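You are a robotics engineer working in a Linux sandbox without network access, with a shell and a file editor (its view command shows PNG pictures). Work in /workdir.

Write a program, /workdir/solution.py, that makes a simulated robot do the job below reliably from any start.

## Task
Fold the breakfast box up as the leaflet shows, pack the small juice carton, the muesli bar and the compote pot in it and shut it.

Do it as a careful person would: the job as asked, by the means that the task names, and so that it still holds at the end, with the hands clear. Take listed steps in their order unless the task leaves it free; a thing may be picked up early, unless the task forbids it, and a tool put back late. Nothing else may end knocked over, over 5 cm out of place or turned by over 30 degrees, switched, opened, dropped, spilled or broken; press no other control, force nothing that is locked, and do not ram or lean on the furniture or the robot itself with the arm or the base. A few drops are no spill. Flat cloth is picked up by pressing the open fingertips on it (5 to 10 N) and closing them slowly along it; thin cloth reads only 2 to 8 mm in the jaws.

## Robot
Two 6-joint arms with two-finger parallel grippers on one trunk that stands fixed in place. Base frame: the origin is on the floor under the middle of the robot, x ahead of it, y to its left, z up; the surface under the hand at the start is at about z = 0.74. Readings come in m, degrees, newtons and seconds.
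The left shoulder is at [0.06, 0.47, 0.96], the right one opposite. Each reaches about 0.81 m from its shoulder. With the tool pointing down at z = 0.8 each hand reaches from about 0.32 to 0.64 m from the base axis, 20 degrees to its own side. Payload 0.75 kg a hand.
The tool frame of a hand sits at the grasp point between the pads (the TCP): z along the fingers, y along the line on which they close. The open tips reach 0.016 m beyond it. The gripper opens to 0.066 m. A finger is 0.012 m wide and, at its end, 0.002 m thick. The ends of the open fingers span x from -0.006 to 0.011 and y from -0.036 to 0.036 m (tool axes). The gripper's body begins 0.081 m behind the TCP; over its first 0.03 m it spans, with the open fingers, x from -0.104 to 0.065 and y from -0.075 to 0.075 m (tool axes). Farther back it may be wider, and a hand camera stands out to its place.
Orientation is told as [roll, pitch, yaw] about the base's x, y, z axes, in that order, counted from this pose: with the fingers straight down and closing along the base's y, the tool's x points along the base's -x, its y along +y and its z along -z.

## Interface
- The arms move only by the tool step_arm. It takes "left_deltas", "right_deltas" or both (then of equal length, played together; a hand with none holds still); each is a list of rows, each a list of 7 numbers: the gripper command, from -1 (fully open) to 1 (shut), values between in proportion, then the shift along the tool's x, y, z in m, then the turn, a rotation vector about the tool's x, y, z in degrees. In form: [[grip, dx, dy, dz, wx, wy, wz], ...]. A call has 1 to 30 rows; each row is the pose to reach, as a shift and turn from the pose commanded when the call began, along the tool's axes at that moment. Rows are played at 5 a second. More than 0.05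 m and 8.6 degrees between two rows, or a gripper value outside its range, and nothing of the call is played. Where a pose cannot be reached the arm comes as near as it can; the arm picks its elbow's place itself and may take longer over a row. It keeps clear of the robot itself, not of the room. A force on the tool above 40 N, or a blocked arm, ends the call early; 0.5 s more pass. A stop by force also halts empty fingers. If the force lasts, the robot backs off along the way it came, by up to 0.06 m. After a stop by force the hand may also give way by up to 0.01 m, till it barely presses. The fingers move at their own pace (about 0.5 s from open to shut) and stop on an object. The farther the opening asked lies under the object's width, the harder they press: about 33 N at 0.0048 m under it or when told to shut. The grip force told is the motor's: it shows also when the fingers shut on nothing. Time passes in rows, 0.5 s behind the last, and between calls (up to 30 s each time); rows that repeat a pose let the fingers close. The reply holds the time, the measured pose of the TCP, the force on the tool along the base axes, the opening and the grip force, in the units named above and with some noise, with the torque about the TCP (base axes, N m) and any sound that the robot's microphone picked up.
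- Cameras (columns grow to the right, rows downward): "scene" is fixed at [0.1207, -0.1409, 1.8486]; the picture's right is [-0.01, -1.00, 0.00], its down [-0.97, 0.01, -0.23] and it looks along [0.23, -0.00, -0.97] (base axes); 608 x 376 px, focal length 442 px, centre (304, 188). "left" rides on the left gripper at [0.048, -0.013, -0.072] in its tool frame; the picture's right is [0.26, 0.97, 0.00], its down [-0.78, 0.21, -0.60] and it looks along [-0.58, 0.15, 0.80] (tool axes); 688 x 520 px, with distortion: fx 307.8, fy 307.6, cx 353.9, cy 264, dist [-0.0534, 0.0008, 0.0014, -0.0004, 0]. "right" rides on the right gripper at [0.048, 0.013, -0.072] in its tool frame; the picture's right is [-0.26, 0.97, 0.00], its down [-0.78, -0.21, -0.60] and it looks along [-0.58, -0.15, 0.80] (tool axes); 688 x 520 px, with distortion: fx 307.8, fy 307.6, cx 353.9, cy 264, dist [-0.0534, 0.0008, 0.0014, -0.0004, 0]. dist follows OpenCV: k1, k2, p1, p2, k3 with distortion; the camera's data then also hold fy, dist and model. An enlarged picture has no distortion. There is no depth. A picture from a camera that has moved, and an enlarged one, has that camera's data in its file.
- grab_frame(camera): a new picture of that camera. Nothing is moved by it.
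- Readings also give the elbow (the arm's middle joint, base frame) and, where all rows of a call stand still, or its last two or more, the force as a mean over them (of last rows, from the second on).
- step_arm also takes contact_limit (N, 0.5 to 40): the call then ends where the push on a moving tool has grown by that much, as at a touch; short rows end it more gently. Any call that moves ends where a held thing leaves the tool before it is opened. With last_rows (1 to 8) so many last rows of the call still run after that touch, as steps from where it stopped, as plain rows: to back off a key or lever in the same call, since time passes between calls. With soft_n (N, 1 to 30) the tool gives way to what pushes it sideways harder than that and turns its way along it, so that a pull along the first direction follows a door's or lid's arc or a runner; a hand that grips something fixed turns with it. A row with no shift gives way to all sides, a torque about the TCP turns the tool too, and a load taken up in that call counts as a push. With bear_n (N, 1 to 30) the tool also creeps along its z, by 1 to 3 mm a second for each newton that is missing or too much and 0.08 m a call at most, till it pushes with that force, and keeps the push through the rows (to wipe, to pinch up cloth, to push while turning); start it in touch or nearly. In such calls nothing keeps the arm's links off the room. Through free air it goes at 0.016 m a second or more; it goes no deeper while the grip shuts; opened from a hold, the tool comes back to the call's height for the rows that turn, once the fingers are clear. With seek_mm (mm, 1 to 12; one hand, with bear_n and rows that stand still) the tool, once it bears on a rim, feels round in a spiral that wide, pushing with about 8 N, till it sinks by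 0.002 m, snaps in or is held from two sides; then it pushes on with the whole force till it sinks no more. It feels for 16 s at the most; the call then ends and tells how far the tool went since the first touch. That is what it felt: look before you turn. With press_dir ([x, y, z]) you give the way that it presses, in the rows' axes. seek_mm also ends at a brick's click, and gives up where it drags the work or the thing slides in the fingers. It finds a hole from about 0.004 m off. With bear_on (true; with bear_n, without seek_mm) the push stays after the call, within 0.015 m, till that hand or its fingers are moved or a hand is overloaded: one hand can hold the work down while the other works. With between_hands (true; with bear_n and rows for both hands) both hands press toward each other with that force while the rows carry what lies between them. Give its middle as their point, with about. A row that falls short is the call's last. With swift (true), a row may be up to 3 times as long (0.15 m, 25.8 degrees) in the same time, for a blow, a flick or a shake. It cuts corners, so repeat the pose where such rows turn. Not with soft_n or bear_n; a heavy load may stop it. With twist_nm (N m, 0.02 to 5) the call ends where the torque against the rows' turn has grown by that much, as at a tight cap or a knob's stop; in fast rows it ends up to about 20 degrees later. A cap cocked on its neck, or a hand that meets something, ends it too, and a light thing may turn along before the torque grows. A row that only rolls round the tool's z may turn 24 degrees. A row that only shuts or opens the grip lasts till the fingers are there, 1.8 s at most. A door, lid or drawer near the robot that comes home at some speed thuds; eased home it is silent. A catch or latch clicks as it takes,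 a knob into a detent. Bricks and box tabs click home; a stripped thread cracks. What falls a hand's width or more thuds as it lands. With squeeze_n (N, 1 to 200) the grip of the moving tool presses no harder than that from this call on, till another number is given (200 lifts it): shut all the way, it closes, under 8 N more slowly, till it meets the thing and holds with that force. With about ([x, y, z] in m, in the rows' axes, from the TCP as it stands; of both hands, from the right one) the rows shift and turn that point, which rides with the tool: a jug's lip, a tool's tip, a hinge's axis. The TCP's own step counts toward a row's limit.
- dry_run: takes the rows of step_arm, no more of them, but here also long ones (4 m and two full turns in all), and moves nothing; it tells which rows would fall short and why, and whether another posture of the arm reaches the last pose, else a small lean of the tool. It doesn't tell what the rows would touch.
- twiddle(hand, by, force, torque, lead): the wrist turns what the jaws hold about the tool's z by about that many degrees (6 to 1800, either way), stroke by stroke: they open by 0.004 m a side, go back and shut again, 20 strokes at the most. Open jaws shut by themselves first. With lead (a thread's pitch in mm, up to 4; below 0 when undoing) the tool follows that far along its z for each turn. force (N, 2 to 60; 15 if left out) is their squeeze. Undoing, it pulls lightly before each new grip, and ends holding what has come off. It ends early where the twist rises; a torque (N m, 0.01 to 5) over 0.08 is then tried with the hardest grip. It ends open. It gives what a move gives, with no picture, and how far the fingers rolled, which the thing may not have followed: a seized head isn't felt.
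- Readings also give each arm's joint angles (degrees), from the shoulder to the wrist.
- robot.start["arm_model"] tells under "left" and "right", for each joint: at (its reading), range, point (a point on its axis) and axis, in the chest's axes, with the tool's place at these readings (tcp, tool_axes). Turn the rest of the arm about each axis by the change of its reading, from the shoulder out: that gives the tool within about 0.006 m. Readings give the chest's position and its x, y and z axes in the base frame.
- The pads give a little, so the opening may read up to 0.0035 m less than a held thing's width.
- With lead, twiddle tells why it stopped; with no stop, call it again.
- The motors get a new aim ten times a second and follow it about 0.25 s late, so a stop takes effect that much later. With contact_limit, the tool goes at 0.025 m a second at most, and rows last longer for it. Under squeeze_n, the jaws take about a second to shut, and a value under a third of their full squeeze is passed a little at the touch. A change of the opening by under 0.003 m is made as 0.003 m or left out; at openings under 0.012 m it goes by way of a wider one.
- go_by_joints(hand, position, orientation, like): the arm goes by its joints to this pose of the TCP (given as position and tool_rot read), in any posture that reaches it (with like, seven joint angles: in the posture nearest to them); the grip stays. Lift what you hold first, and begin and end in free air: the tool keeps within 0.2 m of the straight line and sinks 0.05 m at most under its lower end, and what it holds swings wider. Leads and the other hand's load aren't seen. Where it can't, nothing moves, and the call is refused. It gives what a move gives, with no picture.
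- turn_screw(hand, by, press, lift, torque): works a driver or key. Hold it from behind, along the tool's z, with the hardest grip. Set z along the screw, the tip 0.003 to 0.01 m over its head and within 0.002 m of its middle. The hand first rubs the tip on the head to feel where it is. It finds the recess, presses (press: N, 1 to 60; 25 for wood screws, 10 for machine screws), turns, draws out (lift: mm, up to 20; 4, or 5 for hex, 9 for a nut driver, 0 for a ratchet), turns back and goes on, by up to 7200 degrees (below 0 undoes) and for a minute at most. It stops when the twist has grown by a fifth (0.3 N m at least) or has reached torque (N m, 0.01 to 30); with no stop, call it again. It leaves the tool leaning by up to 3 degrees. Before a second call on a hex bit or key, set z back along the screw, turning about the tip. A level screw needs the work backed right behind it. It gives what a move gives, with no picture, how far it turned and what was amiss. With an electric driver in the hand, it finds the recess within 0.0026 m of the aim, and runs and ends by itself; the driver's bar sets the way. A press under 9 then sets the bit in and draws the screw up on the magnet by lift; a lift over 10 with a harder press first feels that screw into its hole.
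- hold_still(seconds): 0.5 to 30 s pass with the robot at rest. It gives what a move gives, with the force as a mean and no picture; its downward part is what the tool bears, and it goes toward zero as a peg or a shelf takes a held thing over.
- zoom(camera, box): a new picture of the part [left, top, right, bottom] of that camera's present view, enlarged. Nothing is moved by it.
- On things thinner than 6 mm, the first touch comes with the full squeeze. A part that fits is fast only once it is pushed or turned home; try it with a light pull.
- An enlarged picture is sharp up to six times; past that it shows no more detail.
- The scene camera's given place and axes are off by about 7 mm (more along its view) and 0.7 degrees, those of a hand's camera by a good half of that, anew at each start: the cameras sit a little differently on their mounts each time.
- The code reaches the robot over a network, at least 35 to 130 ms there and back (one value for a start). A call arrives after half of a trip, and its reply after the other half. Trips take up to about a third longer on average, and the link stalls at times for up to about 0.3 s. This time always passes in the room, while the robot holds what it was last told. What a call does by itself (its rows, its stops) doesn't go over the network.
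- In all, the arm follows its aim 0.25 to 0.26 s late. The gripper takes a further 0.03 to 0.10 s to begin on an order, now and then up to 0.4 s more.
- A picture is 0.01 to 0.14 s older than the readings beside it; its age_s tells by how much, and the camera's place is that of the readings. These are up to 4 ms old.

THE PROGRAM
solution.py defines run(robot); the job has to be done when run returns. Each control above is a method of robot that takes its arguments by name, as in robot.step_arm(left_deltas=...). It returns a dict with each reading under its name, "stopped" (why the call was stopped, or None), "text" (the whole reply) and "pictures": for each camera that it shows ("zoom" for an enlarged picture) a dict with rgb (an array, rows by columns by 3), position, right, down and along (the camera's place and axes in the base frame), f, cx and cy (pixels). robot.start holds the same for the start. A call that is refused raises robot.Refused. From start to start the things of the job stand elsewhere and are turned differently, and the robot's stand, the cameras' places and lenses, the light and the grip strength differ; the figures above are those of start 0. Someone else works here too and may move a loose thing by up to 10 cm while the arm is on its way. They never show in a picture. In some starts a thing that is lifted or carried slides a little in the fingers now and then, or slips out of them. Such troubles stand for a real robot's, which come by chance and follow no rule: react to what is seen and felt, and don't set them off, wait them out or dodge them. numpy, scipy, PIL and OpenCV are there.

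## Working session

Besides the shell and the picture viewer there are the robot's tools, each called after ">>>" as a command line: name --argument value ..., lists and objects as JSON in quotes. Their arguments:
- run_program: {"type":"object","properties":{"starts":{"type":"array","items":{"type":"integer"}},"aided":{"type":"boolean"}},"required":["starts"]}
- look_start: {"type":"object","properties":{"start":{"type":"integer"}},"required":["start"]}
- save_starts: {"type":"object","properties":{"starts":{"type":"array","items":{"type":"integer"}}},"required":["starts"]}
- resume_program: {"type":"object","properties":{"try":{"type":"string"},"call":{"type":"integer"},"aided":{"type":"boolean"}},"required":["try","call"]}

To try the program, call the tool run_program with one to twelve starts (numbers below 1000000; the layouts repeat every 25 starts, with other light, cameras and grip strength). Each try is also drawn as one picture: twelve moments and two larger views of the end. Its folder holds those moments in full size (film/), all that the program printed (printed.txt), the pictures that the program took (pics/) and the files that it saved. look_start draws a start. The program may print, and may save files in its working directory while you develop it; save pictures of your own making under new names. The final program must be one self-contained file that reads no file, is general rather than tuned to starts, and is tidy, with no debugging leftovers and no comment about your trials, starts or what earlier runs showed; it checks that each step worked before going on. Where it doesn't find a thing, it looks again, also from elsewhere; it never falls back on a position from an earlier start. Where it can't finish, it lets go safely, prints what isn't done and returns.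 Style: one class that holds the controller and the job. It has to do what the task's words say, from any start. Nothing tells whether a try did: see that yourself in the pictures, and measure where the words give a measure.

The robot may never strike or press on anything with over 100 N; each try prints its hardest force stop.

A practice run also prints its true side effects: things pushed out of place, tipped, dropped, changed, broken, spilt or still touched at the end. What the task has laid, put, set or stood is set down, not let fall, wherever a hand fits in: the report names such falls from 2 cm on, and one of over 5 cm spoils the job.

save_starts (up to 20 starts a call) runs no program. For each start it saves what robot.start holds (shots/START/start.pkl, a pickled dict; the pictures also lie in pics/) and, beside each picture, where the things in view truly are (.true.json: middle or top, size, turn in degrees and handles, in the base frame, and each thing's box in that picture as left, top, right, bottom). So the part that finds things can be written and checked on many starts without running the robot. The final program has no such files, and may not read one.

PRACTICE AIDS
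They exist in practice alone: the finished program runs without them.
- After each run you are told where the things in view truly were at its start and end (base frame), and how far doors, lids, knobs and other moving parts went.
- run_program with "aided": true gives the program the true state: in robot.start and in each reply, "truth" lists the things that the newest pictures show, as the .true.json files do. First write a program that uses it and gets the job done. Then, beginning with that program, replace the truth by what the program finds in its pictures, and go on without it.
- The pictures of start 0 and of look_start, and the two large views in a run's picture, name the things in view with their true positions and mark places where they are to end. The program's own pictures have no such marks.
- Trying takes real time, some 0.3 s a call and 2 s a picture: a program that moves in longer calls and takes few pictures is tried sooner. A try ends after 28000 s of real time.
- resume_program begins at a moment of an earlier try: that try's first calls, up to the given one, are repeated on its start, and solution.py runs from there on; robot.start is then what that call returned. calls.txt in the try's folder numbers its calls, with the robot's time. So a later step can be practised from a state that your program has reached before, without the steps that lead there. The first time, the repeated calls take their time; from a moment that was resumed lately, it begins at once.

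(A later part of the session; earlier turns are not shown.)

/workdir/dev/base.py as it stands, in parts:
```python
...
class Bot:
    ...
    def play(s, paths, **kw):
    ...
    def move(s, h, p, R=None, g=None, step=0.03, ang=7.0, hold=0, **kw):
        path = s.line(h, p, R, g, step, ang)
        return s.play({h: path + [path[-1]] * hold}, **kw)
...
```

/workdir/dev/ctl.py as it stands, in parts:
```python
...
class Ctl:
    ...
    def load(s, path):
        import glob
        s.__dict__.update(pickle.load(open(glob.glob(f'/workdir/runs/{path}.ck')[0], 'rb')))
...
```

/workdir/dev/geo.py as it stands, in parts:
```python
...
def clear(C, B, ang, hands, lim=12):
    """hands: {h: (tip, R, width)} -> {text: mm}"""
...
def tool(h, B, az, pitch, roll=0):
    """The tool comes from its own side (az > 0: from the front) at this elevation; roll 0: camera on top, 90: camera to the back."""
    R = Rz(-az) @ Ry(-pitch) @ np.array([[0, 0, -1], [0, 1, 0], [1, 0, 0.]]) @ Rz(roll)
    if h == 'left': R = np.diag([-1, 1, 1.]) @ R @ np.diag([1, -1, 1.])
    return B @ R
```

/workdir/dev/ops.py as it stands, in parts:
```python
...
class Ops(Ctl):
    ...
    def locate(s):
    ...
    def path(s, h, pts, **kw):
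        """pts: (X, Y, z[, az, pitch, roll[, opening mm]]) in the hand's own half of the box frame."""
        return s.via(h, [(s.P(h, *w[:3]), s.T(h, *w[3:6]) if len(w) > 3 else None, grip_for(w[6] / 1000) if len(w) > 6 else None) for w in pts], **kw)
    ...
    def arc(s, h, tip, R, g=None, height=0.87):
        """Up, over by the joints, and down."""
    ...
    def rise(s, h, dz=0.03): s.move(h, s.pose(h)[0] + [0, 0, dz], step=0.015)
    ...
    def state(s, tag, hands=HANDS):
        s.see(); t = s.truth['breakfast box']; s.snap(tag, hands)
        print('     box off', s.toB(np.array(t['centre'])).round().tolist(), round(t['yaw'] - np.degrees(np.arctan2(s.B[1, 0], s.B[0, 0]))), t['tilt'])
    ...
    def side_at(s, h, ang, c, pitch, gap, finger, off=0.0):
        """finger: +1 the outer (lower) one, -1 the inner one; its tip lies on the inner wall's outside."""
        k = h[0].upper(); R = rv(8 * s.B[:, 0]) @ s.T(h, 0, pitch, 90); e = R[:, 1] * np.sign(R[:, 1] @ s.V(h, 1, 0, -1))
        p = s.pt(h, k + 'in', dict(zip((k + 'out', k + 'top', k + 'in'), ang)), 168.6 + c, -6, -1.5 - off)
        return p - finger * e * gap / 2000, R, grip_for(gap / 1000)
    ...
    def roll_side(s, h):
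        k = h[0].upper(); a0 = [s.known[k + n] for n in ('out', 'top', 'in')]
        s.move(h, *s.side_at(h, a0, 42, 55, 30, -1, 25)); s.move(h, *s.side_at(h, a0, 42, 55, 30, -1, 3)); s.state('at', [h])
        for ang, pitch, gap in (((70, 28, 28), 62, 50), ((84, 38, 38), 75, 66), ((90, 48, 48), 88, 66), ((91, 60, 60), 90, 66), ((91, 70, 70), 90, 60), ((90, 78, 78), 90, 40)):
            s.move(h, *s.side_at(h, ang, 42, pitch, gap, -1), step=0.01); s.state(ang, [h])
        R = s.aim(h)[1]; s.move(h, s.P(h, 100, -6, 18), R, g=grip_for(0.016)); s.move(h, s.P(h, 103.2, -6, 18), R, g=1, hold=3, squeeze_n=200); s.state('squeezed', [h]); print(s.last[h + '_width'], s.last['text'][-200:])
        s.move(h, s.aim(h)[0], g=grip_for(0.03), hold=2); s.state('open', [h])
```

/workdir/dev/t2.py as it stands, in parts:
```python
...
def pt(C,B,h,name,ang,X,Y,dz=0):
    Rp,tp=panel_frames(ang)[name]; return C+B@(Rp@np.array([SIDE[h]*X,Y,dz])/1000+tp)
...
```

```bash
cd /workdir; cat dev/vis.py dev/t2.py dev/show.py dev/montage.py dev/last.sh; ls runs | tail -8; ls runs/036*; ls shots/0 shots/0/pics; cat runs/036*/printed.txt
```

```text
import cv2
from base import *
from scipy.ndimage import gaussian_filter1d

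T = 0.0016
def _mirror(poly): return [(-x, y) for x, y in poly[::-1]]
def _panels():
    ear = [(103.5, 61), (154.5, 61.3), (158.3, 65), (158.3, 99.5), (133, 113.5), (103.5, 115.5)]
    wing = [(98, 119.3), (106, 120.5), (114, 124.5), (122.5, 131), (131, 140.5), (139, 152.5), (147.5, 167.5), (147.5, 209.3), (98, 227)]
    tuck = [(93.6, 231.1), (93.6, 262), (91.9, 270.6), (87.2, 277.8), (80, 282.5), (71.6, 284.2)]
    rect = lambda a, b, c, d: [(a, c), (b, c), (b, d), (a, d)]
    P = {'floor': (None, None, None, rect(-105.7, 105.7, -58.5, 58.5)),
         'front': ('floor', (0, -58.5), (-1, 0), rect(-104, 104, -117.3, -58.5)),
         'back': ('floor', (0, 58.5), (1, 0), rect(-104, 104, 58.5, 116.5)),
         'lid': ('back', (0, 116.5), (1, 0), rect(-98, 98, 116.5, 231.1)),
         'tuck': ('lid', (0, 231.1), (1, 0), tuck + _mirror(tuck))}
    for s, k in ((1, 'R'), (-1, 'L')):
        m = (lambda p: p) if s > 0 else _mirror
        P[k + 'fear'] = ('front', (s * 103.5, 0), (0, -s), m([(x, -y) for x, y in ear[::-1]]))
        P[k + 'bear'] = ('back', (s * 103.5, 0), (0, -s), m(ear))
        P[k + 'wing'] = ('lid', (s * 98, 0), (0, -s), m(wing))
        P[k + 'out'] = ('floor', (s * 105.7, 0), (0, -s), m(rect(105.7, 163.7, -59.7, 59.7)))
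        P[k + 'top'] = (k + 'out', (s * 163.7, 0), (0, -s), m(rect(163.7, 168.6, -56.8, 56.8)))
        P[k + 'in'] = (k + 'top', (s * 168.6, 0), (0, -s), m([(168.6, -56.6), (226, -54.2), (226, 54.2), (168.6, 56.6)]))
    return {n: (p, None if h is None else np.r_[h, 0] / 1000, None if a is None else np.r_[a, 0.0], np.c_[poly, np.zeros(len(poly))] / 1000) for n, (p, h, a, poly) in P.items()}
PANELS = _panels()
NAMES = list(PANELS)
def panel_frames(ang):
    """Mid-plane frames (R, t) of the panels in the box frame."""
    F = {'floor': (np.eye(3), np.array([0, 0, T / 2]))}
    for n in NAMES[1:]:
        par, h, a, _ = PANELS[n]; Rp, tp = F[par]
        R = Rx(ang.get(n, 0) * a[0]) if a[0] else Ry(ang.get(n, 0) * a[1])
        F[n] = (Rp @ R, tp + Rp @ (h - R @ h))
    return F

def flat_edges(step=0.005):
    """Points on the flat blank's top outline and slots, with normals from light to dark."""
    right = [(11, -117.3), (103.5, -117.3), None, (104.5, -115.5), (133, -113.5), (158.3, -99.5), (158.3, -65), None,
             (168.6, -56.6), (226, -54.2), (226, -44), None, (226, -18), (226, 18), None, (226, 44), (226, 54.2), (168.6, 56.6), None,
             (158.3, 65), (158.3, 99.5), (133, 113.5), (112, 115), None,
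             (106, 120.5), (114, 124.5), (122.5, 131), (131, 140.5), (139, 152.5), (147.5, 167.5), (147.5, 209.3), (98, 227), None,
             (93.6, 232), (93.6, 262), (91.9, 270.6), (87.2, 277.8), (80, 282.5), (71.6, 284.2), (0, 284.2), None]
    for a, b in ((18.8, 43.3), (-43.3, -18.8)):
        right += [(100, a), (100, b), (103.7, b), (103.7, a), (100, a), None]
    right += [(108, -61), (154, -61.3), None, (163, -59.7), (112, -59.7), None, (112, 59.7), (163, 59.7), None, (154, 61.3), (108, 61), None][:0]
    P, N = [], []
    for a, b in zip(right[:-1], right[1:]):
        if a is None or b is None: continue
        a, b = np.array(a) / 1000, np.array(b) / 1000; L = np.linalg.norm(b - a); n = max(1, int(round(L / step))); d = (b - a) / L
        for k in range(n):
            p = a + (b - a) * (k + 0.5) / n
            for s in (1, -1):
                P.append([s * p[0], p[1], T]); N.append([s * d[1], -d[0], 0])
    return np.array(P), np.array(N)
FLAT_P, FLAT_N = flat_edges()

class View:
    def __init__(s, pic):
        s.pic = pic; s.pos = np.array(pic['position'], float)
        U, _, V = np.linalg.svd(np.array([pic['right'], pic['down'], pic['along']], float).T); s.R = U @ V
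        s.rgb = pic['rgb']; s.H, s.W = s.rgb.shape[:2]
        s.gray = np.log(cv2.GaussianBlur(s.rgb.astype(np.float32).mean(2), (0, 0), 0.7) + 8)
    def pix(s, q):
        c = s.pic; z = np.maximum(q[..., 2], 1e-3); x, y = q[..., 0] / z, q[..., 1] / z
        if c.get('dist') is not None:
            k1, k2, p1, p2, k3 = c['dist']; r = np.minimum(x * x + y * y, 4); k = 1 + k1 * r + k2 * r * r + k3 * r ** 3
            x, y = x * k + 2 * p1 * x * y + p2 * (r + 2 * x * x), y * k + p1 * (r + 2 * y * y) + 2 * p2 * x * y
        return np.stack([c['f'] * x + c['cx'] - 0.5, c.get('fy', c['f']) * y + c['cy'] - 0.5], -1)
    def inside(s, uv, m=3): return (uv[..., 0] > m) & (uv[..., 0] < s.W - 1 - m) & (uv[..., 1] > m) & (uv[..., 1] < s.H - 1 - m)
    def sample(s, uv, img=None):
        uv = uv.astype(np.float32)
        return cv2.remap(s.gray if img is None else img, uv[..., 0], uv[..., 1], cv2.INTER_LINEAR, borderMode=cv2.BORDER_REPLICATE)

def finger_hulls(width):
    """Convex pieces of the fingers in the tool frame."""
    out = []
    for s in (1, -1):
        rings = [(0.016, -0.003, 0.0085, 0.001), (-0.038, -0.029, 0.0175, 0.024), (-0.05, -0.035, 0.029, 0.025), (-0.076, -0.028, 0.024, 0.025)]
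        for a, b in ((0, 1), (1, 3)):
            out.append(np.array([[x, s * (width / 2 + y), z] for z, x0, x1, th in rings[a:b + 1] for x in (x0, x1) for y in (0, th)]))
    return out
def finger_mask(v, Rc, pc, width, grow=7):
    """Rc, pc: camera in the tool frame."""
    m = np.zeros((v.H, v.W), np.uint8)
    for hull in finger_hulls(width):
        t = np.linspace(0, 1, 6)[:, None, None, None]
        q = ((hull[:, None] * t + hull[None] * (1 - t)).reshape(-1, 3) - pc) @ Rc
        q = q[q[:, 2] > 0.01]
        if len(q) > 2: cv2.fillConvexPoly(m, cv2.convexHull(np.clip(v.pix(q), -3000, 3000).astype(np.int32)), 1)
    return cv2.dilate(m, np.ones((2 * grow + 1, 2 * grow + 1), np.uint8))

def fit_flat(v, Rb, tb, mask=None, radii=(40, 24, 12, 6, 3, 3), prior=(0.03, 0.1)):
    """Refines the box pose (Rb, tb) in the camera frame."""
    R0, t0 = Rb.copy(), tb.copy()
    for rad in radii:
        q = FLAT_P @ Rb.T + tb; uv = v.pix(q)
        tang = v.pix(q + 1e-4 * np.cross([0, 0, 1], FLAT_N) @ Rb.T) - uv; out = v.pix(q + 1e-4 * FLAT_N @ Rb.T) - uv
        n = np.c_[tang[:, 1], -tang[:, 0]]; n /= np.linalg.norm(n, axis=1, keepdims=True) + 1e-12; n *= np.sign((n * out).sum(1))[:, None]
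        ok = (q[:, 2] > 0.02) & v.inside(uv)
        if ok.sum() < 12: return None
        q, uv, n = q[ok], uv[ok], n[ok]
        k = np.arange(-rad - 1, rad + 1.01, 0.5); S = uv[:, None] + k[None, :, None] * n[:, None]
        t = np.c_[-n[:, 1], n[:, 0]][:, None]
        prof = np.exp((v.sample(S) + v.sample(S + t) + v.sample(S - t)) / 3)
        g = -np.gradient(prof, axis=1) * 2 / np.median(prof.max(1))
        bad = ~v.inside(S, 1)
        if mask is not None: bad |= v.sample(S, mask) > 0
        g[bad] = 0
        sc = np.minimum(g, 0.06 + 0.1 * g) * np.exp(-0.5 * (k / rad) ** 2); sc[:, [0, -1]] = -1
        sc[:, 1:-1][(g[:, 1:-1] < g[:, :-2]) | (g[:, 1:-1] < g[:, 2:])] = -1
        j = np.clip(sc.argmax(1), 1, len(k) - 2); i = np.arange(len(j))
        a, b, c = g[i, j - 1], g[i, j], g[i, j + 1]
        d = k[j] + 0.25 * np.clip((a - c) / np.minimum(a - 2 * b + c, -1e-9), -1, 1)
        good = (sc[i, j] > 0.015) & ~bad[i, len(k) // 2]; seen = (~bad[i, len(k) // 2]).sum()
        if good.sum() < 12: return None
        q, uv, n, d = q[good], uv[good], n[good], d[good]
        c0 = q.mean(0); J = []
        for e in np.eye(3): J.append(((v.pix(q + 1e-5 * e) - uv) * n).sum(1) / 1e-5)
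        for e in np.eye(3): J.append(((v.pix(q + 1e-5 * np.cross(e, q - c0)) - uv) * n).sum(1) / 1e-5)
        J = np.array(J).T; x = np.zeros(6)
        Pi = np.diag([1 / prior[0] ** 2] * 3 + [1 / prior[1] ** 2] * 3)
        x0 = np.r_[(R0 @ Rb.T @ (c0 - tb) + t0) - c0, np.radians(logR(R0 @ Rb.T))]
        for sg in np.geomspace(rad, max(rad / 8, 0.5), 8):
            w = 1 / (1 + ((d - J @ x) / sg) ** 2) ** 2 / sg ** 2 / 4
            H = J.T @ (J * w[:, None]); x = np.linalg.solve(H + Pi, J.T @ (w * d) + Pi @ x0)
        dR = rv(np.degrees(x[3:])); Rb = dR @ Rb; tb = dR @ (tb - c0) + c0 + x[:3]
    r = d - J @ x
    return dict(R=Rb, t=tb, n=int((np.abs(r) < 1.2).sum()), seen=int(seen), rms=float(np.sqrt(np.mean(r[np.abs(r) < 1.2] ** 2))), H=H, c0=c0, uv=uv + n * d[:, None], r=r)
def draw_flat(v, f, mask=None):
    im = (255 * (v.rgb[:, :, ::-1] / 255.) ** 0.6).astype(np.uint8).copy()
    if mask is not None: im[mask > 0, 0] = 160
    if f:
        q = FLAT_P @ f['R'].T + f['t']
        for u in v.pix(q[q[:, 2] > 0.02]): cv2.circle(im, tuple(np.clip(u, -99, 999).round().astype(int)), 1, (0, 0, 255), -1)
        for u in f['uv'][np.abs(f['r']) < 1.2]: cv2.circle(im, tuple(u.round().astype(int)), 1, (0, 255, 0), -1)
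        cv2.putText(im, f"{f['n']}/{f['seen']} {f['rms']:.2f}", (5, 20), 0, 0.6, (0, 255, 255), 2)
    return im
from ops import *
import itertools
def pt(C,B,h,name,ang,X,Y,dz=0):
    Rp,tp=panel_frames(ang)[name]; return C+B@(Rp@np.array([SIDE[h]*X,Y,dz])/1000+tp)
def search(C,B,h,ang,tip,w,azs,ps,rolls,touch,other=None,n=4,lim=25):
    out=[]
    for az,p,r in itertools.product(azs,ps,rolls):
        R=tool(h,B,az,p,r); H={h:(tip,R,w)}; H.update(other or {})
        c=clear(C,B,ang,H,lim); c={k:v for k,v in c.items() if k[0]==h[0] or k=='hands'}
        c={k:(v if k[2:5] not in('f+|','f-|') else (v+12 if k[5:] not in touch else 99)) for k,v in c.items()}
        k=min(c,key=c.get) if c else ''; out.append((min(c.get(k,lim),lim),az,p,r,k))
    out.sort(key=lambda o:-o[0]); return out[:n]
if __name__=='__main__':
  from t1 import on_panel
  B=Rz(-90); C=np.array([0.378,0,0.74])
  for wall,sy in (('back',1),('front',-1)):
    ear='Rbear' if sy>0 else 'Rfear'
    for w,e in ((0,40),(30,34),(60,22),(90,14),(110,8),(130,2)):
        ang={'back':90,wall:w,ear:e}; Cc=C if (w>80 or sy<0) else np.array([0.278,0,0.74])
        p,R=on_panel(Cc,B,'right',ear,ang,130,sy*98,sy*32,-sy)
        c=clear(Cc,B,ang,{'right':(p,R,0.002)},lim=12); c={k:v for k,v in c.items() if not(k.endswith(ear) and k[2]=='f')}
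        print(wall,w,ik('right',p-R@TIP,R).round(),c)
    for w in (172,150,130,110,92):
        ang={'back':90,wall:w}; tip=pt(C,B,'left',wall,ang,88,sy*102,-4)
        for roll in (0,180): print(wall,w,search(C,B,'left',ang,tip,0,[-sy*a for a in (0,10,20,30)],(25,35,45,55,65),(roll,),(wall,'Lbear','Lfear'),n=3))
#!/usr/bin/env python3
# usage: show.py run pattern [cols] [scale] [gamma] [first] [last] -> dev/a.png
import sys,glob,os; sys.path.insert(0,'/workdir/dev')
from montage import *
run=sorted(glob.glob(f'/workdir/runs/*{sys.argv[1]}*'))[-1] if sys.argv[1]!='last' else sorted(glob.glob('/workdir/runs/*'),key=lambda p:int(os.path.basename(p).split('_')[0]))[-1]
pat=sys.argv[2]; cols=int(sys.argv[3]) if len(sys.argv)>3 else 3; sc=float(sys.argv[4]) if len(sys.argv)>4 else 1; g=float(sys.argv[5]) if len(sys.argv)>5 else 0.7
fs=[]
for p in pat.split(','): fs+=glob.glob(f'{run}/pics/*{p}*.png')
fs=sorted(set(f for f in fs if not os.path.basename(f).startswith('000')),key=lambda p:int(os.path.basename(p).split('_')[0]))
a=int(sys.argv[6]) if len(sys.argv)>6 else 0; z=int(sys.argv[7]) if len(sys.argv)>7 else None
fs=fs[a:z]; ims=[]
for f in fs:
    i=cv2.imread(f); i=(255*(i/255.)**g).astype(np.uint8); i=cv2.resize(i,None,fx=sc,fy=sc,interpolation=cv2.INTER_AREA)
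    cv2.putText(i,os.path.basename(f)[:-4],(3,14),0,0.5,(0,255,255),1); ims.append(i)
cv2.imwrite('/workdir/dev/a.png',montage(ims,cols)); print(run,len(ims))
import cv2,numpy as np,sys
def montage(ims,cols):
    h=max(i.shape[0] for i in ims); w=max(i.shape[1] for i in ims)
    rows=(len(ims)+cols-1)//cols
    M=np.zeros((rows*h,cols*w,3),np.uint8)
    for k,i in enumerate(ims):
        r,c=divmod(k,cols); M[r*h:r*h+i.shape[0],c*w:c*w+i.shape[1]]=i
    return M
cat $(ls -d /workdir/runs/* | sort | tail -1)/printed.txt
029_start14
030_start14
031_start14
032_start14
033_start14
034_start14
035_start14
036_start14
E.ck
calls.txt
film.png
printed.txt
solution.py
shots/0:
pics
start.pkl

shots/0/pics:
000_left.json
000_left.png
000_left.true.json
000_right.json
000_right.png
000_right.true.json
000_scene.json
000_scene.png
000_scene.true.json
box [  0.3831   0.0031 -89.9639] tilt 0 {'Lbear': 97, 'Lwing': 1, 'Lfear': 97, 'back': 72, 'front': 90, 'Rwing': 1, 'Rbear': 97, 'Rfear': 96}
pry 20.0 0.0526 9.9 to 36 0.0525 9.0 {'Lin': 35, 'Lbear': 97, 'Lfear': 97, 'back': 72, 'front': 90} -> {'Lin': 9, 'Lbear': 97, 'Lfear': 97, 'back': 72, 'front': 90}
under l[-202   -6   18]F[-4 -6  5] {'Lin': 10, 'Lbear': 97, 'Lfear': 97, 'back': 72, 'front': 90}
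     box off [-1.0, -0.0, 1.0] 0 0
(12, 3, 17) l[-190   -7   48]F[ 3  8 -8] {'Lin': 19, 'Ltop': 5, 'Lout': 10, 'Lbear': 97, 'Lfear': 97, 'back': 72, 'front': 90}
     box off [-1.0, -0.0, 1.0] 0 0
(25, 6, 18) l[-176   -8   68]F[-3  0 -6] {'Lin': 26, 'Ltop': 9, 'Lout': 18, 'Lbear': 97, 'Lfear': 97, 'back': 72, 'front': 90}
     box off [-1.0, -0.0, 1.0] 0 0
(45, 12, 20) l[-149   -7   93]F[-2  0 -7] {'Lin': 27, 'Ltop': 10, 'Lout': 41, 'Lbear': 97, 'Lfear': 97, 'back': 72, 'front': 90}
     box off [-1.0, -0.0, 1.0] 0 0
(70, 22, 26) l[-99  -9 104]F[-6 -6  3] {'Lin': 20, 'Ltop': 6, 'Lout': 79, 'Lbear': 97, 'Lfear': 97, 'back': 72, 'front': 90}
     box off [-1.0, -0.0, 1.0] 0 0
(82, 32, 33) l[-73  -6  95]F[-9 -6  4] {'Lin': 31, 'Ltop': 20, 'Lout': 91, 'Lbear': 97, 'Lfear': 98, 'back': 72, 'front': 90}
     box off [-1.0, -0.0, 1.0] 0 0
(89, 45, 45) l[-58  -5  79]F[-7 -5  8] {'Lin': 56, 'Ltop': 37, 'Lout': 91, 'Lbear': 96, 'Lfear': 99, 'back': 72, 'front': 90}
     box off [-1.0, -0.0, 1.0] 0 0
box [  0.3831   0.004  -89.7565] tilt 0 {'Lin': 27, 'Ltop': 18, 'Lout': 48, 'Lbear': 95, 'Lfear': 97, 'back': 72, 'front': 90}
CHECKPOINT E call 401
at l[-160   -7   82]F[-5 -7  2] {'Lin': 27, 'Ltop': 18, 'Lout': 48, 'Lbear': 95, 'Lfear': 97, 'back': 72, 'front': 90}
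     box off [-0.0, -0.0, 1.0] 0 0
Traceback (most recent call last):
  File "solution.py", line 10, in run
    s.roll_side(h)
    ~~~~~~~~~~~^^^
  File "/workdir/dev/ops.py", line 189, in roll_side
    s.move(h, *s.side_at(h, ang, 42, pitch, gap, -1), step=0.01); s.state(ang, [h])
    ~~~~~~^^^^^^^^^^^^^^^^^^^^^^^^^^^^^^^^^^^^^^^^^^^^^^^^^^^^^^
  File "/workdir/dev/ctl.py", line 119, in move
    path = s.line(h, tip, R, g, step, ang); return s.play({h: path + [path[-1]] * hold}, push=None if push is None else {h: push}, way=None if way is None else {h: way}, **kw)
                                                   ~~~~~~^^^^^^^^^^^^^^^^^^^^^^^^^^^^^^^^^^^^^^^^^^^^^^^^^^^^^^^^^^^^^^^^^^^^^^^^^^^^^^^^^^^^^^^^^^^^^^^^^^^^^^^^^^^^^^^^^^^^^^
  File "/workdir/dev/ctl.py", line 72, in play
    s.guard(h, tip, R, g); q1 = s.solve(h, tip, R, q); dq = q1 - (q if k or np.abs(qm - q).max() > 1.5 else qm)
                                ~~~~~~~^^^^^^^^^^^^^^
  File "/workdir/dev/ctl.py", line 49, in solve
    if (q < QLIM[:, 0]).any() or (q > QLIM[:, 1]).any(): raise RuntimeError(f'{h} joint limit {q}')
                                                         ^^^^^^^^^^^^^^^^^^^^^^^^^^^^^^^^^^^^^^^^^^
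RuntimeError: left joint limit [ 39.8916  19.8403 115.9158  40.519   25.8848 176.5529]
```

View /workdir/start0/pics/000_scene.png

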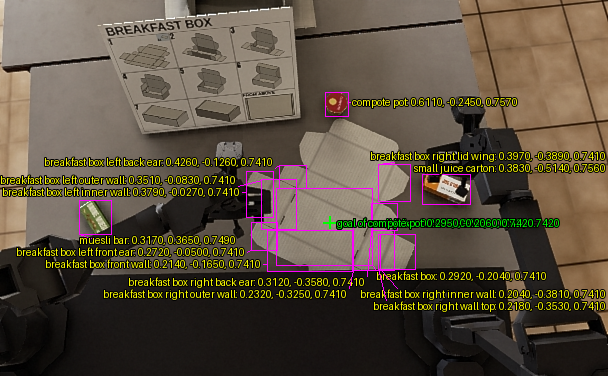

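```bash
cd /workdir/dev; cat > t5.py <<'E'
from t2 import *
B=Rz(-90); C=np.array([0.383,0.003,0.74]); h='left'
base={'back':80,'front':90,'Lfear':95,'Lbear':95,'Rfear':95,'Rbear':95}
oth={'right':(C+B@np.array([40,-58.5,33])/1000,tool('right',B,0,62,0),0.002)}
for roll,lean in ((90,8),(-90,8),(-90,22)):
  print('roll',roll,lean)
  for ang,pitch,gap in (((48,18,27),42,30),((48,18,27),70,30),((48,18,27),80,30),((70,28,28),80,50),((84,38,38),85,66),((90,48,48),90,66),((91,70,70),90,60),((90,88,88),90,10)):
    A=dict(base,Lout=ang[0],Ltop=ang[1],Lin=ang[2])
    R=rv(lean*B[:,0])@tool(h,B,0,pitch,roll); e=R[:,1]*np.sign(R[:,1]@(B@[-1,0,-1]))
    p=pt(C,B,h,'Lin',A,168.6+42,-6,-1.5)+e*gap/2000
    c=clear(C,B,A,dict(oth,left=(p,R,gap/1000)),8); c={k:v for k,v in c.items() if k[0]!='r'}
    print(ang,pitch,ik(h,p-R@TIP,R).round(),c)
E
python t5.py
```

```text
roll 90 8
(48, 18, 27) 42 [ 27.  22. 125.  90.  38. 125.] {'l.f+|Lin': -1}
(48, 18, 27) 70 [  39.   18.  115.   21.   31. -159.] {'l.f+|Lin': -1}
(48, 18, 27) 80 [  43.   19.  109.    3.   39. -139.] {'l.f+|Lin': -1}
(70, 28, 28) 80 [  47.   23.  102.    2.   42. -135.] {'l.f+|Lin': -1}
(84, 38, 38) 85 [  50.   29.   95.   -4.   48. -127.] {'l.f+|Lin': -1}
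(90, 48, 48) 90 [  53.   34.   89.   -8.   53. -123.] {'l.f+|Lin': 0}
(91, 70, 70) 90 [  52.   36.   92.   -9.   47. -122.] {'l.f+|Lin': 0}
(90, 88, 88) 90 [  52.   38.   92.   -9.   46. -122.] {'l.f+|Lfear': 2, 'l.f+|Lbear': 6, 'l.f+|Ltop': 4, 'l.f+|Lin': 1, 'l.f+b|Ltop': 8, 'l.f+b|Lin': 8, 'l.f-|Lfear': 4, 'l.f-|Lout': 0, 'l.f-|Ltop': 0, 'l.f-|Lin': 5, 'l.f-b|Lout': 7, 'l.f-b|Ltop': 7}
roll -90 8
(48, 18, 27) 42 [ 27.  23. 124.  88.  39. -53.] {'l.f-|Lin': -1}
(48, 18, 27) 70 [ 39.  18. 114.  21.  31.  21.] {'l.f-|Lin': -1}
(48, 18, 27) 80 [ 43.  20. 108.   3.  40.  40.] {'l.f-|Lin': -1}
(70, 28, 28) 80 [ 46.  23. 101.   2.  43.  44.] {'l.f-|Lin': -1}
(84, 38, 38) 85 [50. 29. 94. -4. 48. 52.] {'l.f-|Lin': -1, 'l.d405|tuck': 5}
(90, 48, 48) 90 [52. 34. 88. -8. 53. 57.] {'l.f-|Lin': 0, 'l.d405|lid': 3, 'l.d405|tuck': 2, 'l.d405|Lwing': 6}
(91, 70, 70) 90 [52. 37. 91. -8. 48. 57.] {'l.f-|Lin': 0, 'l.d405|lid': -1, 'l.d405|tuck': 6, 'l.d405|Lwing': -1}
(90, 88, 88) 90 [52. 38. 91. -9. 47. 57.] {'l.f+|Lfear': 5, 'l.f+|Lbear': 7, 'l.f+|Lout': 0, 'l.f+|Ltop': 0, 'l.f+|Lin': 5, 'l.f-|Lfear': 2, 'l.f-|Lbear': 2, 'l.f-|Ltop': 4, 'l.f-|Lin': 1, 'l.d405|lid': -1, 'l.d405|tuck': 7, 'l.d405|Lwing': -1}
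roll -90 22
(48, 18, 27) 42 [ 29.  21. 130. 112.  35. -84.] {'l.f-|Lin': -1}
(48, 18, 27) 70 [ 44.  15. 122.   1.  13.  38.] {'l.f-|Lin': -1}
(48, 18, 27) 80 [ 48.  16. 117. -21.  26.  63.] {'l.f-|Lin': -1}
(70, 28, 28) 80 [ 51.  20. 110. -21.  30.  66.] {'l.f-|Lin': -1}
(84, 38, 38) 85 [ 55.  26. 102. -25.  37.  72.] {'l.f-|Lin': -1}
(90, 48, 48) 90 [ 57.  31.  97. -27.  43.  76.] {'l.f-|Lin': -1}
(91, 70, 70) 90 [ 57.  34.  99. -30.  38.  79.] {'l.f-|Lin': -1}
(90, 88, 88) 90 [ 57.  36.  99. -31.  37.  81.] {'l.f+|Lfear': 4, 'l.f+|Lout': 0, 'l.f+|Ltop': 0, 'l.f+|Lin': 5, 'l.f+b|Lfear': 6, 'l.f+b|Lout': 2, 'l.f+b|Ltop': 2, 'l.f+b|Lin': 5, 'l.f-|Lfear': 2, 'l.f-|Lbear': 7, 'l.f-|Ltop': 4, 'l.f-|Lin': 1, 'l.f-b|Lfear': 7, 'l.f-b|Ltop': 4, 'l.f-b|Lin': 4}
```

```bash
cd /workdir; python - <<'E'
import re
t=open('dev/ops.py').read()
t=t.replace("s.move(h, *s.side_at(h, a0, 42, 55, 30, -1, 25)); s.move(h, *s.side_at(h, a0, 42, 55, 30, -1, 3)); s.state('at', [h])","s.play({h: s.arc(h, *s.side_at(h, a0, 42, 80, 50, -1, 25), height=0.83)}); s.move(h, *s.side_at(h, a0, 42, 80, 50, -1, 3)); s.state('at', [h])")
t=t.replace("((70, 28, 28), 62, 50), ((84, 38, 38), 75, 66)","((70, 28, 28), 80, 50), ((84, 38, 38), 84, 66)")
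open('dev/ops.py','w').write(t)
E
cat > solution.py <<'E'
import sys; sys.path.insert(0,'/workdir/dev')
from ops import *
def run(robot):
    s=Ops(robot); s.load('036*/E'); s.locate(); h='left'
    A0=s.A
    s.A=lambda: {k:v for k,v in A0().items() if k[0]!='R' and 'wing' not in k}
    s.roll_side(h); s.rise(h,0.07); s.state('up',[h])
E
```

```text
(no output)
```

>>> resume_program --try "036" --call 401 --aided true

```text
refused: try: one of 025_start14, 026_start14, 027_start14, 028_start14, 029_start14, 030_start14, 031_start14, 032_start14, 033_start14, 034_start14, 035_start14, 036_start14
```

>>> resume_program --try "036_start14" --call 401 --aided true

```text
start 14: the program ran to its end; ended at 431 s after 80 calls; force stops 0; side effects: takeaway front is still touched; picture: runs/037_start14/film.png
truly, at the start (base frame, m): breakfast box middle [0.292, 0.058, 0.741], turned -88.0 degrees; small juice carton middle [0.486, -0.257, 0.756], turned 114.0 degrees; breakfast box inside top [0.296, 0.058, 0.742], turned -88.0 degrees; muesli bar middle [0.459, 0.269, 0.749], turned 77.0 degrees; compote pot middle [0.666, -0.156, 0.757], turned 39.0 degrees; breakfast box right outer wall middle [0.297, -0.077, 0.741], turned to 0.0 degrees (shut 90.0, open 0.0); breakfast box right wall top middle [0.298, -0.108, 0.741], turned to 0.0 degrees (shut 90.0, open 0.0); breakfast box left outer wall middle [0.288, 0.193, 0.741], turned to 0.0 degrees (shut 90.0, open 0.0); breakfast box right inner wall middle [0.299, -0.139, 0.741], turned to 0.0 degrees (shut 90.0, open 0.0); breakfast box right front ear middle [0.211, -0.074, 0.741], turned to -0.0 degrees (shut 90.0, open 0.0); breakfast box left back ear middle [0.374, 0.19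, 0.741], turned to 0.0 degrees (shut 90.0, open 0.0); breakfast box left wall top middle [0.287, 0.224, 0.741], turned to 0.0 degrees (shut 90.0, open 0.0); breakfast box left inner wall middle [0.286, 0.255, 0.741], turned to 0.0 degrees (shut 90.0, open 0.0); breakfast box right back ear middle [0.383, -0.069, 0.741], turned to 0.0 degrees (shut 90.0, open 0.0); breakfast box left front ear middle [0.202, 0.184, 0.741], turned to -0.0 degrees (shut 90.0, open 0.0); breakfast box back wall middle [0.38, 0.061, 0.741], turned to -0.0 degrees (shut 90.0, open 0.0)
truly, at the end (base frame, m): breakfast box middle [0.381, 0.005, 0.741], turned -88.0 degrees; breakfast box inside top [0.385, 0.006, 0.742], turned -88.0 degrees; muesli bar middle [0.331, 0.45, 0.749], turned -180.0 degrees; compote pot middle [0.442, -0.453, 0.757], turned 18.0 degrees; breakfast box front wall middle [0.323, 0.004, 0.77], turned to 89.7 degrees (shut 90.0, open 0.0); breakfast box left inner wall middle [0.378, 0.128, 0.81], turned to 67.4 degrees (shut 90.0, open 0.0); breakfast box right front ear middle [0.352, -0.096, 0.769], turned to 96.3 degrees (shut 90.0, open 0.0); breakfast box left wall top middle [0.377, 0.148, 0.789], turned to 18.4 degrees (shut 90.0, open 0.0); breakfast box left front ear middle [0.346, 0.106, 0.769], turned to 94.2 degrees (shut 90.0, open 0.0); breakfast box left back ear middle [0.42, 0.111, 0.775], turned to 88.7 degrees (shut 90.0, open 0.0); breakfast box left outer wall middle [0.378, 0.129, 0.764], turned to 51.3 degrees (shut 90.0, open 0.0); breakfast box left lid wing middle [0.471, 0.127, 0.853], turned to 0.7 degrees (shut 90.0, open 0.0); breakfast box right outer wall middle [0.386, -0.13, 0.741], turned to 0.3 degrees (shut 90.0, open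 0.0); breakfast box right back ear middle [0.427, -0.094, 0.775], turned to 96.7 degrees (shut 90.0, open 0.0); breakfast box lid middle [0.474, 0.008, 0.851], turned to 0.3 degrees (shut 90.0, open 0.0); breakfast box back wall middle [0.449, 0.007, 0.769], turned to 72.7 degrees (shut 90.0, open 0.0)
truly, parts that move: breakfast box right outer wall turns from 90 (shut) to 0 (open) degrees: 0 at the start, 0 to 1.8 on the way, 0.3 at the end; breakfast box right wall top turns from 90 (shut) to 0 (open) degrees: 0 at the start, 0 to 0.6 on the way, 0.6 at the end; breakfast box left outer wall turns from 90 (shut) to 0 (open) degrees: 0 at the start, 0 to 90.7 on the way, 51.3 at the end; breakfast box right inner wall turns from 90 (shut) to 0 (open) degrees: 0 at the start, 0 to 0.4 on the way, 0.3 at the end; breakfast box right front ear turns from 90 (shut) to 0 (open) degrees: -0 at the start, -22.1 to 172 on the way, 96.3 at the end; breakfast box left back ear turns from 90 (shut) to 0 (open) degrees: 0 at the start, -1.2 to 172 on the way, 88.7 at the end; breakfast box left wall top turns from 90 (shut) to 0 (open) degrees: 0 at the start, -0.9 to 38.1 on the way, 18.4 at the end; breakfast box left inner wall turns from 90 (shut) to 0 (open) degrees: 0 at the start, 0 to 118 on the way, 67.4 at the end
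box [  0.3839   0.0027 -89.6527] tilt 0 {'Lin': 27, 'Ltop': 18, 'Lout': 48, 'Lbear': 95, 'Lfear': 97, 'back': 73, 'front': 90, 'Rwing': 1, 'Rbear': 97, 'Rfear': 96}
at l[-174   -8   85]F[-8 -7  1] {'Lin': 27, 'Ltop': 18, 'Lout': 49, 'Lbear': 95, 'Lfear': 97, 'back': 73, 'front': 90}
     box off [-0.0, 0.0, 1.0] 0 0
(70, 28, 28) l[-128   -6   90]F[-9 -8  0] {'Lin': 30, 'Ltop': 22, 'Lout': 73, 'Lbear': 95, 'Lfear': 97, 'back': 73, 'front': 90}
     box off [-0.0, 0.0, 1.0] 0 0
(84, 38, 38) l[-103   -6   75]F[-9 -7  2] {'Lin': 42, 'Ltop': 31, 'Lout': 87, 'Lbear': 95, 'Lfear': 97, 'back': 73, 'front': 90}
     box off [-0.0, 0.0, 1.0] 0 0
(90, 48, 48) l[-94  -5  59]F[-11  -8   2] {'Lin': 62, 'Ltop': 35, 'Lout': 91, 'Lbear': 95, 'Lfear': 97, 'back': 73, 'front': 90}
     box off [-0.0, 0.0, 1.0] 0 0
(91, 60, 60) l[-95  -4  47]F[-7 -6  8] {'Lin': 93, 'Ltop': 20, 'Lout': 91, 'Lbear': 92, 'Lfear': 98, 'back': 73, 'front': 90}
     box off [-0.0, 0.0, 1.0] 0 0
(91, 70, 70) l[-93  -3  40]F[ 6  2 16] {'Lin': 104, 'Ltop': 17, 'Lout': 91, 'Lbear': 91, 'Lfear': 99, 'back': 74, 'front': 90}
     box off [-0.0, 0.0, 1.0] 0 0
(90, 78, 78) l[-89  -7  37]F[ 3 -1 20] {'Lin': 111, 'Ltop': 17, 'Lout': 90, 'Lbear': 90, 'Lfear': 97, 'back': 74, 'front': 89}
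     box off [-3.0, -2.0, 1.0] 2 0
squeezed l[-96  -3  36]F[ 1 -2 14] {'Lin': 118, 'Ltop': 31, 'Lout': 90, 'Lbear': 90, 'Lfear': 95, 'back': 77, 'front': 90}
     box off [-1.0, -1.0, 1.0] 1 0
0.0223 6, -0.3011, 1.1761]
left joints allow a turn about the tool's z of: [50.0, -300.0]
chest position: [-0.0004, -0.0, 0.9601]
chest axes: [[1.0, 0.0, 0.0005], [0.0, 1.0, -0.0001], [-0.0005, 0.0001, 1.0]]
open l[-95  -3  36]F[ 1 -1 10] {'Lin': 109, 'Ltop': 31, 'Lout': 89, 'Lbear': 89, 'Lfear': 94, 'back': 78, 'front': 90}
     box off [-1.0, -1.0, 1.0] 1 0
up l[-94  -5 104]F[-1 -1 -6] {'Lin': 67, 'Ltop': 18, 'Lout': 51, 'Lbear': 89, 'Lfear': 94, 'back': 73, 'front': 90}
     box off [-2.0, -3.0, 1.0] 2 0
```

```bash
cd /workdir; for r in 031 032 033 034; do echo == $r; cut -c1-220 runs/$r*/printed.txt | head -40; done
```

```text
== 031
landed l[-82  34  37]F[ 9 14 -6] r[132  38  27]F[-1  2  4] {'back': 126, 'front': 1}
     box off [-4.0, -3.0, 1.0] 0 0
133 l[-83  31  31]F[6 8 2] r[132  36  26]F[-1  1 -8] {'back': 133, 'front': 1, 'Rbear': -6}
     box off [-3.0, -5.0, 1.0] 0 0
0.0008
139 l[-84  27  29]F[4 7 0] r[130  35  27]F[ 2 -2 -7] {'Lbear': -2, 'back': 139, 'front': 1, 'Rbear': -13}
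     box off [-4.0, -6.0, 1.0] 0 0
0.0008
145 l[-83  25  26]F[4 6 2] r[129  35  28]F[ -3   4 -10] {'Lbear': -7, 'back': 144, 'front': 1, 'Rbear': -20}
     box off [-4.0, -6.0, 1.0] 0 0
0.0008
open l[-83  26  27]F[2 7 5] r[130  37  30]F[-2  1 -3] {'Lbear': -8, 'back': 143, 'front': 1, 'Rbear': -12}
     box off [-4.0, -6.0, 1.0] 0 0
0.016
released l[-83  26  27]F[4 7 2] r[232  36  88]F[-2  7 -8] {'Lbear': -8, 'back': 143, 'front': 1, 'Rbear': -10}
     box off [-4.0, -6.0, 1.0] 0 0
172 l[-81  25  21]F[-8 -8 33] r[232  35  87]F[ -3   7 -10] {'Lbear': -24, 'back': 153, 'front': 1, 'Rbear': -25}
     box off [-4.0, -6.0, 1.0] 0 0
165 l[-81  24  20]F[2 4 9] {'Lbear': -33, 'back': 154, 'front': 1, 'Rbear': -33}
     box off [-4.0, -6.0, 1.0] 0 0
150 l[-81  24  26]F[ 3  4 -6] {'Lbear': -14, 'back': 140, 'front': 1, 'Rbear': -11}
     box off [-3.0, -10.0, 1.0] 1 0
140 l[-81  27  32]F[ -8 -12   4] {'Lbear': -14, 'back': 104, 'front': 1, 'Rbear': -11}
     box off [3.0, -24.0, 1.0] 7 0
130 l[-82  33  36]F[ -8 -10   3] {'Lbear': -14, 'back': 95, 'front': 1, 'Rbear': -11}
     box off [3.0, -24.0, 1.0] 7 0
120 l[-81  39  40]F[ -7 -12   4] {'Lbear': -14, 'back': 90, 'front': 1, 'Rbear': -11}
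     box off [4.0, -24.0, 1.0] 7 0
110 l[-82  47  43]F[ -7 -11   4] {'Lbear': -14, 'back': 90, 'front': 1, 'Rbear': -11}
     box off [4.0, -24.0, 1.0] 7 0
95 l[-81  59  46]F[ -6 -12   4] {'Lbear': -14, 'back': 90, 'front': 1, 'Rbear': -11}
     box off [4.0, -24.0, 1.0] 7 0
done l[-192   80   75]F[ 5 13 -6] r[232  35  87]F[-2  9 -9] {'Lbear': -14, 'back': 90, 'front': 1, 'Rbear': -11}
     box off [4.0, -24.0, 1.0] 7 0
box [  0.3663  -0.0236 -82.6572] tilt 0 {'Lbear': -14, 'back': 90, 'front': 1, 'Rbear': -11}
CHECKPOINT B call 246
== 032
box [  0.2933   0.0137 -87.8402] tilt 0 {}
pry 23.7 0.055 15.2 to 40 0.0526 7.3 {'Rbear': 39} -> {'Rbear': 14}
box [  0.2943   0.012  -87.4663] tilt 0 {'Rbear': 14}
80 r[134  59  33]F[ -3   9 -10] {'back': 75, 'Rbear': 16}
     box off [-0.0, -0.0, 1.0] -1 0
148 r[129  37  32]F[-3  7 -5] {'back': 145, 'front': 1, 'Rbear': -23}
     box off [-4.0, -3.0, 2.0] -1 1
88 r[132  63  36]F[  3 -10   4] {'back': 87, 'front': 1, 'Rbear': -5}
     box off [2.0, -8.0, 4.0] 3 2
box [  0.3919  -0.0228 -87.1061] tilt 0 {'Lbear': -1, 'back': 72, 'front': 1, 'Rbear': -2}
CHECKPOINT B call 128
pry 24.8 0.0553 16.3 to 40 0.0524 6.9 {'Lbear': -1, 'back': 71, 'Rbear': -2, 'Rfear': 40} -> {'Lbear': -1, 'back': 71, 'Rbear': -2, 'Rfear': 14}
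box [  0.392   -0.022  -85.8673] tilt 0 {'Lbear': -1, 'back': 71, 'Rbear': -2, 'Rfear': 14}
80 r[130 -60  36]F[ 2 -8  5] {'Lbear': -1, 'back': 71, 'front': 70, 'Rbear': -2, 'Rfear': 19}
     box off [-0.0, -0.0, 1.0] 0 0
148 r[130 -34  31]F[ 3 -8  6] {'Lbear': -1, 'Lfear': -8, 'back': 70, 'front': 145, 'Rbear': -2, 'Rfear': -22}
     box off [1.0, 5.0, 1.0] -1 0
88 r[133 -64  34]F[-3  6 -9] {'Lbear': -1, 'Lfear': -1, 'back': 70, 'front': 87, 'Rbear': -2, 'Rout': 2, 'Rfear': -4}
     box off [4.0, 6.0, 5.0] -4 2
box [  0.397   -0.0039 -94.6037] tilt 0 {'Lbear': -1, 'Lfear': -1, 'back': 70, 'front': 78, 'Rbear': -2, 'Rfear': -3}
CHECKPOINT C call 184
== 033
box [  0.3865  -0.0161 -82.0067] tilt 0 {'Lbear': -1, 'Rin': 1, 'back': 68, 'Rtop': 1, 'Rbear': -2}
/workdir/dev/ops.py:167: RuntimeWarning: divide by zero encountered in scalar divide
  w = s.known['back' if sy > 0 else 'front']; R = s.T(h, 0, pitch, 180); lean = z / np.tan(np.radians(w))
/workdir/dev/ctl.py:127: RuntimeWarning: invalid value encountered in matmul
  def W(s, x, y, z): return s.C + s.B @ np.array([x, y, z]) / 1000
Traceback (most recent call last):
  File "solution.py", line 7, in run
    for sy in (-1,1): s.ear(h,sy); s.locate()
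                      ~~~~~^^^^^^
  File "/workdir/dev/ops.py", line 169, in ear
    s.play({h: s.arc(h, *at(85, -22, gap, lean), height=0.83)}); s.play({h: s.via(h, [at(a + 4, -22, gap, lean)], step=0.02)})
               ~~~~~^^^^^^^^^^^^^^^^^^^^^^^^^^^^^^^^^^^^^^^^^
  File "/workdir/dev/ops.py", line 61, in arc
    if b is None: raise RuntimeError(f'{h} out of reach {top}')
                  ^^^^^^^^^^^^^^^^^^^^^^^^^^^^^^^^^^^^^^^^^^^^^
RuntimeError: right out of reach [-inf -inf 0.83]
== 034
box [  0.3919  -0.0228 -87.1061] tilt 0 {'Lbear': -1, 'back': 72, 'front': 1, 'Rbear': -2}
pry 23.8 0.0557 19.4 to 40 0.0519 10.7 {'Lbear': -1, 'back': 71, 'Rbear': -2, 'Rfear': 40} -> {'Lbear': -1, 'back': 70, 'Rbear': -2, 'Rfear': 14}
box [  0.3919  -0.0219 -85.9868] tilt 0 {'Lbear': -1, 'back': 70, 'Rbear': -2, 'Rfear': 14}
80 r[130 -60  36]F[ 2 -8  4] {'Lbear': -1, 'back': 70, 'front': 69, 'Rbear': -2, 'Rfear': 21}
     box off [1.0, 0.0, 1.0] 0 0
148 r[129 -34  31]F[  3 -10   6] {'Lbear': -1, 'Lfear': -8, 'back': 70, 'front': 145, 'Rbear': -2, 'Rfear': -22}
     box off [2.0, 6.0, 1.0] -1 0
88 r[132 -64  34]F[-5  7 -9] {'Lbear': -1, 'Lfear': -1, 'back': 70, 'front': 87, 'Rbear': -2, 'Rout': 2, 'Rfear': -3}
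     box off [5.0, 9.0, 6.0] -5 2
box [  0.3999  -0.0049 -95.7169] tilt 0 {'Lbear': -1, 'Lfear': -1, 'back': 70, 'front': 78, 'Rbear': -2, 'Rfear': -3}
CHECKPOINT C call 190
box [  0.3986  -0.0047 -95.336 ] tilt 0 {'Lbear': -1, 'Lfear': -1, 'back': 68, 'front': 90, 'Rbear': -2, 'Rfear': -2}
Traceback (most recent call last):
  File "solution.py", line 10, in run
    for sy in (-1,1): s.ear(h,sy); s.locate()
                      ~~~~~^^^^^^
  File "/workdir/dev/ops.py", line 169, in ear
    s.play({h: s.arc(h, *at(85, -22, gap, lean), height=0.83)}); s.play({h: s.via(h, [at(a + 4, -22, gap, lean)], step=0.02)})
    ~~~~~~^^^^^^^^^^^^^^^^^^^^^^^^^^^^^^^^^^^^^^^^^^^^^^^^^^^^^
  File "/workdir/dev/ctl.py", line 72, in play
    s.guard(h, tip, R, g); q1 = s.solve(h, tip, R, q); dq = q1 - (q if k or np.abs(qm - q).max() > 1.5 else qm)
                                ~~~~~~~^^^^^^^^^^^^^^
  File "/workdir/dev/ctl.py", line 49, in solve
    if (q < QLIM[:, 0]).any() or (q > QLIM[:, 1]).any(): raise RuntimeError(f'{h} joint limit {q}')
                                                         ^^^^^^^^^^^^^^^^^^^^^^^^^^^^^^^^^^^^^^^^^^
RuntimeError: right joint limit [  23.8926   25.9621  147.9588  115.2279   67.8434 -176.5828]
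```

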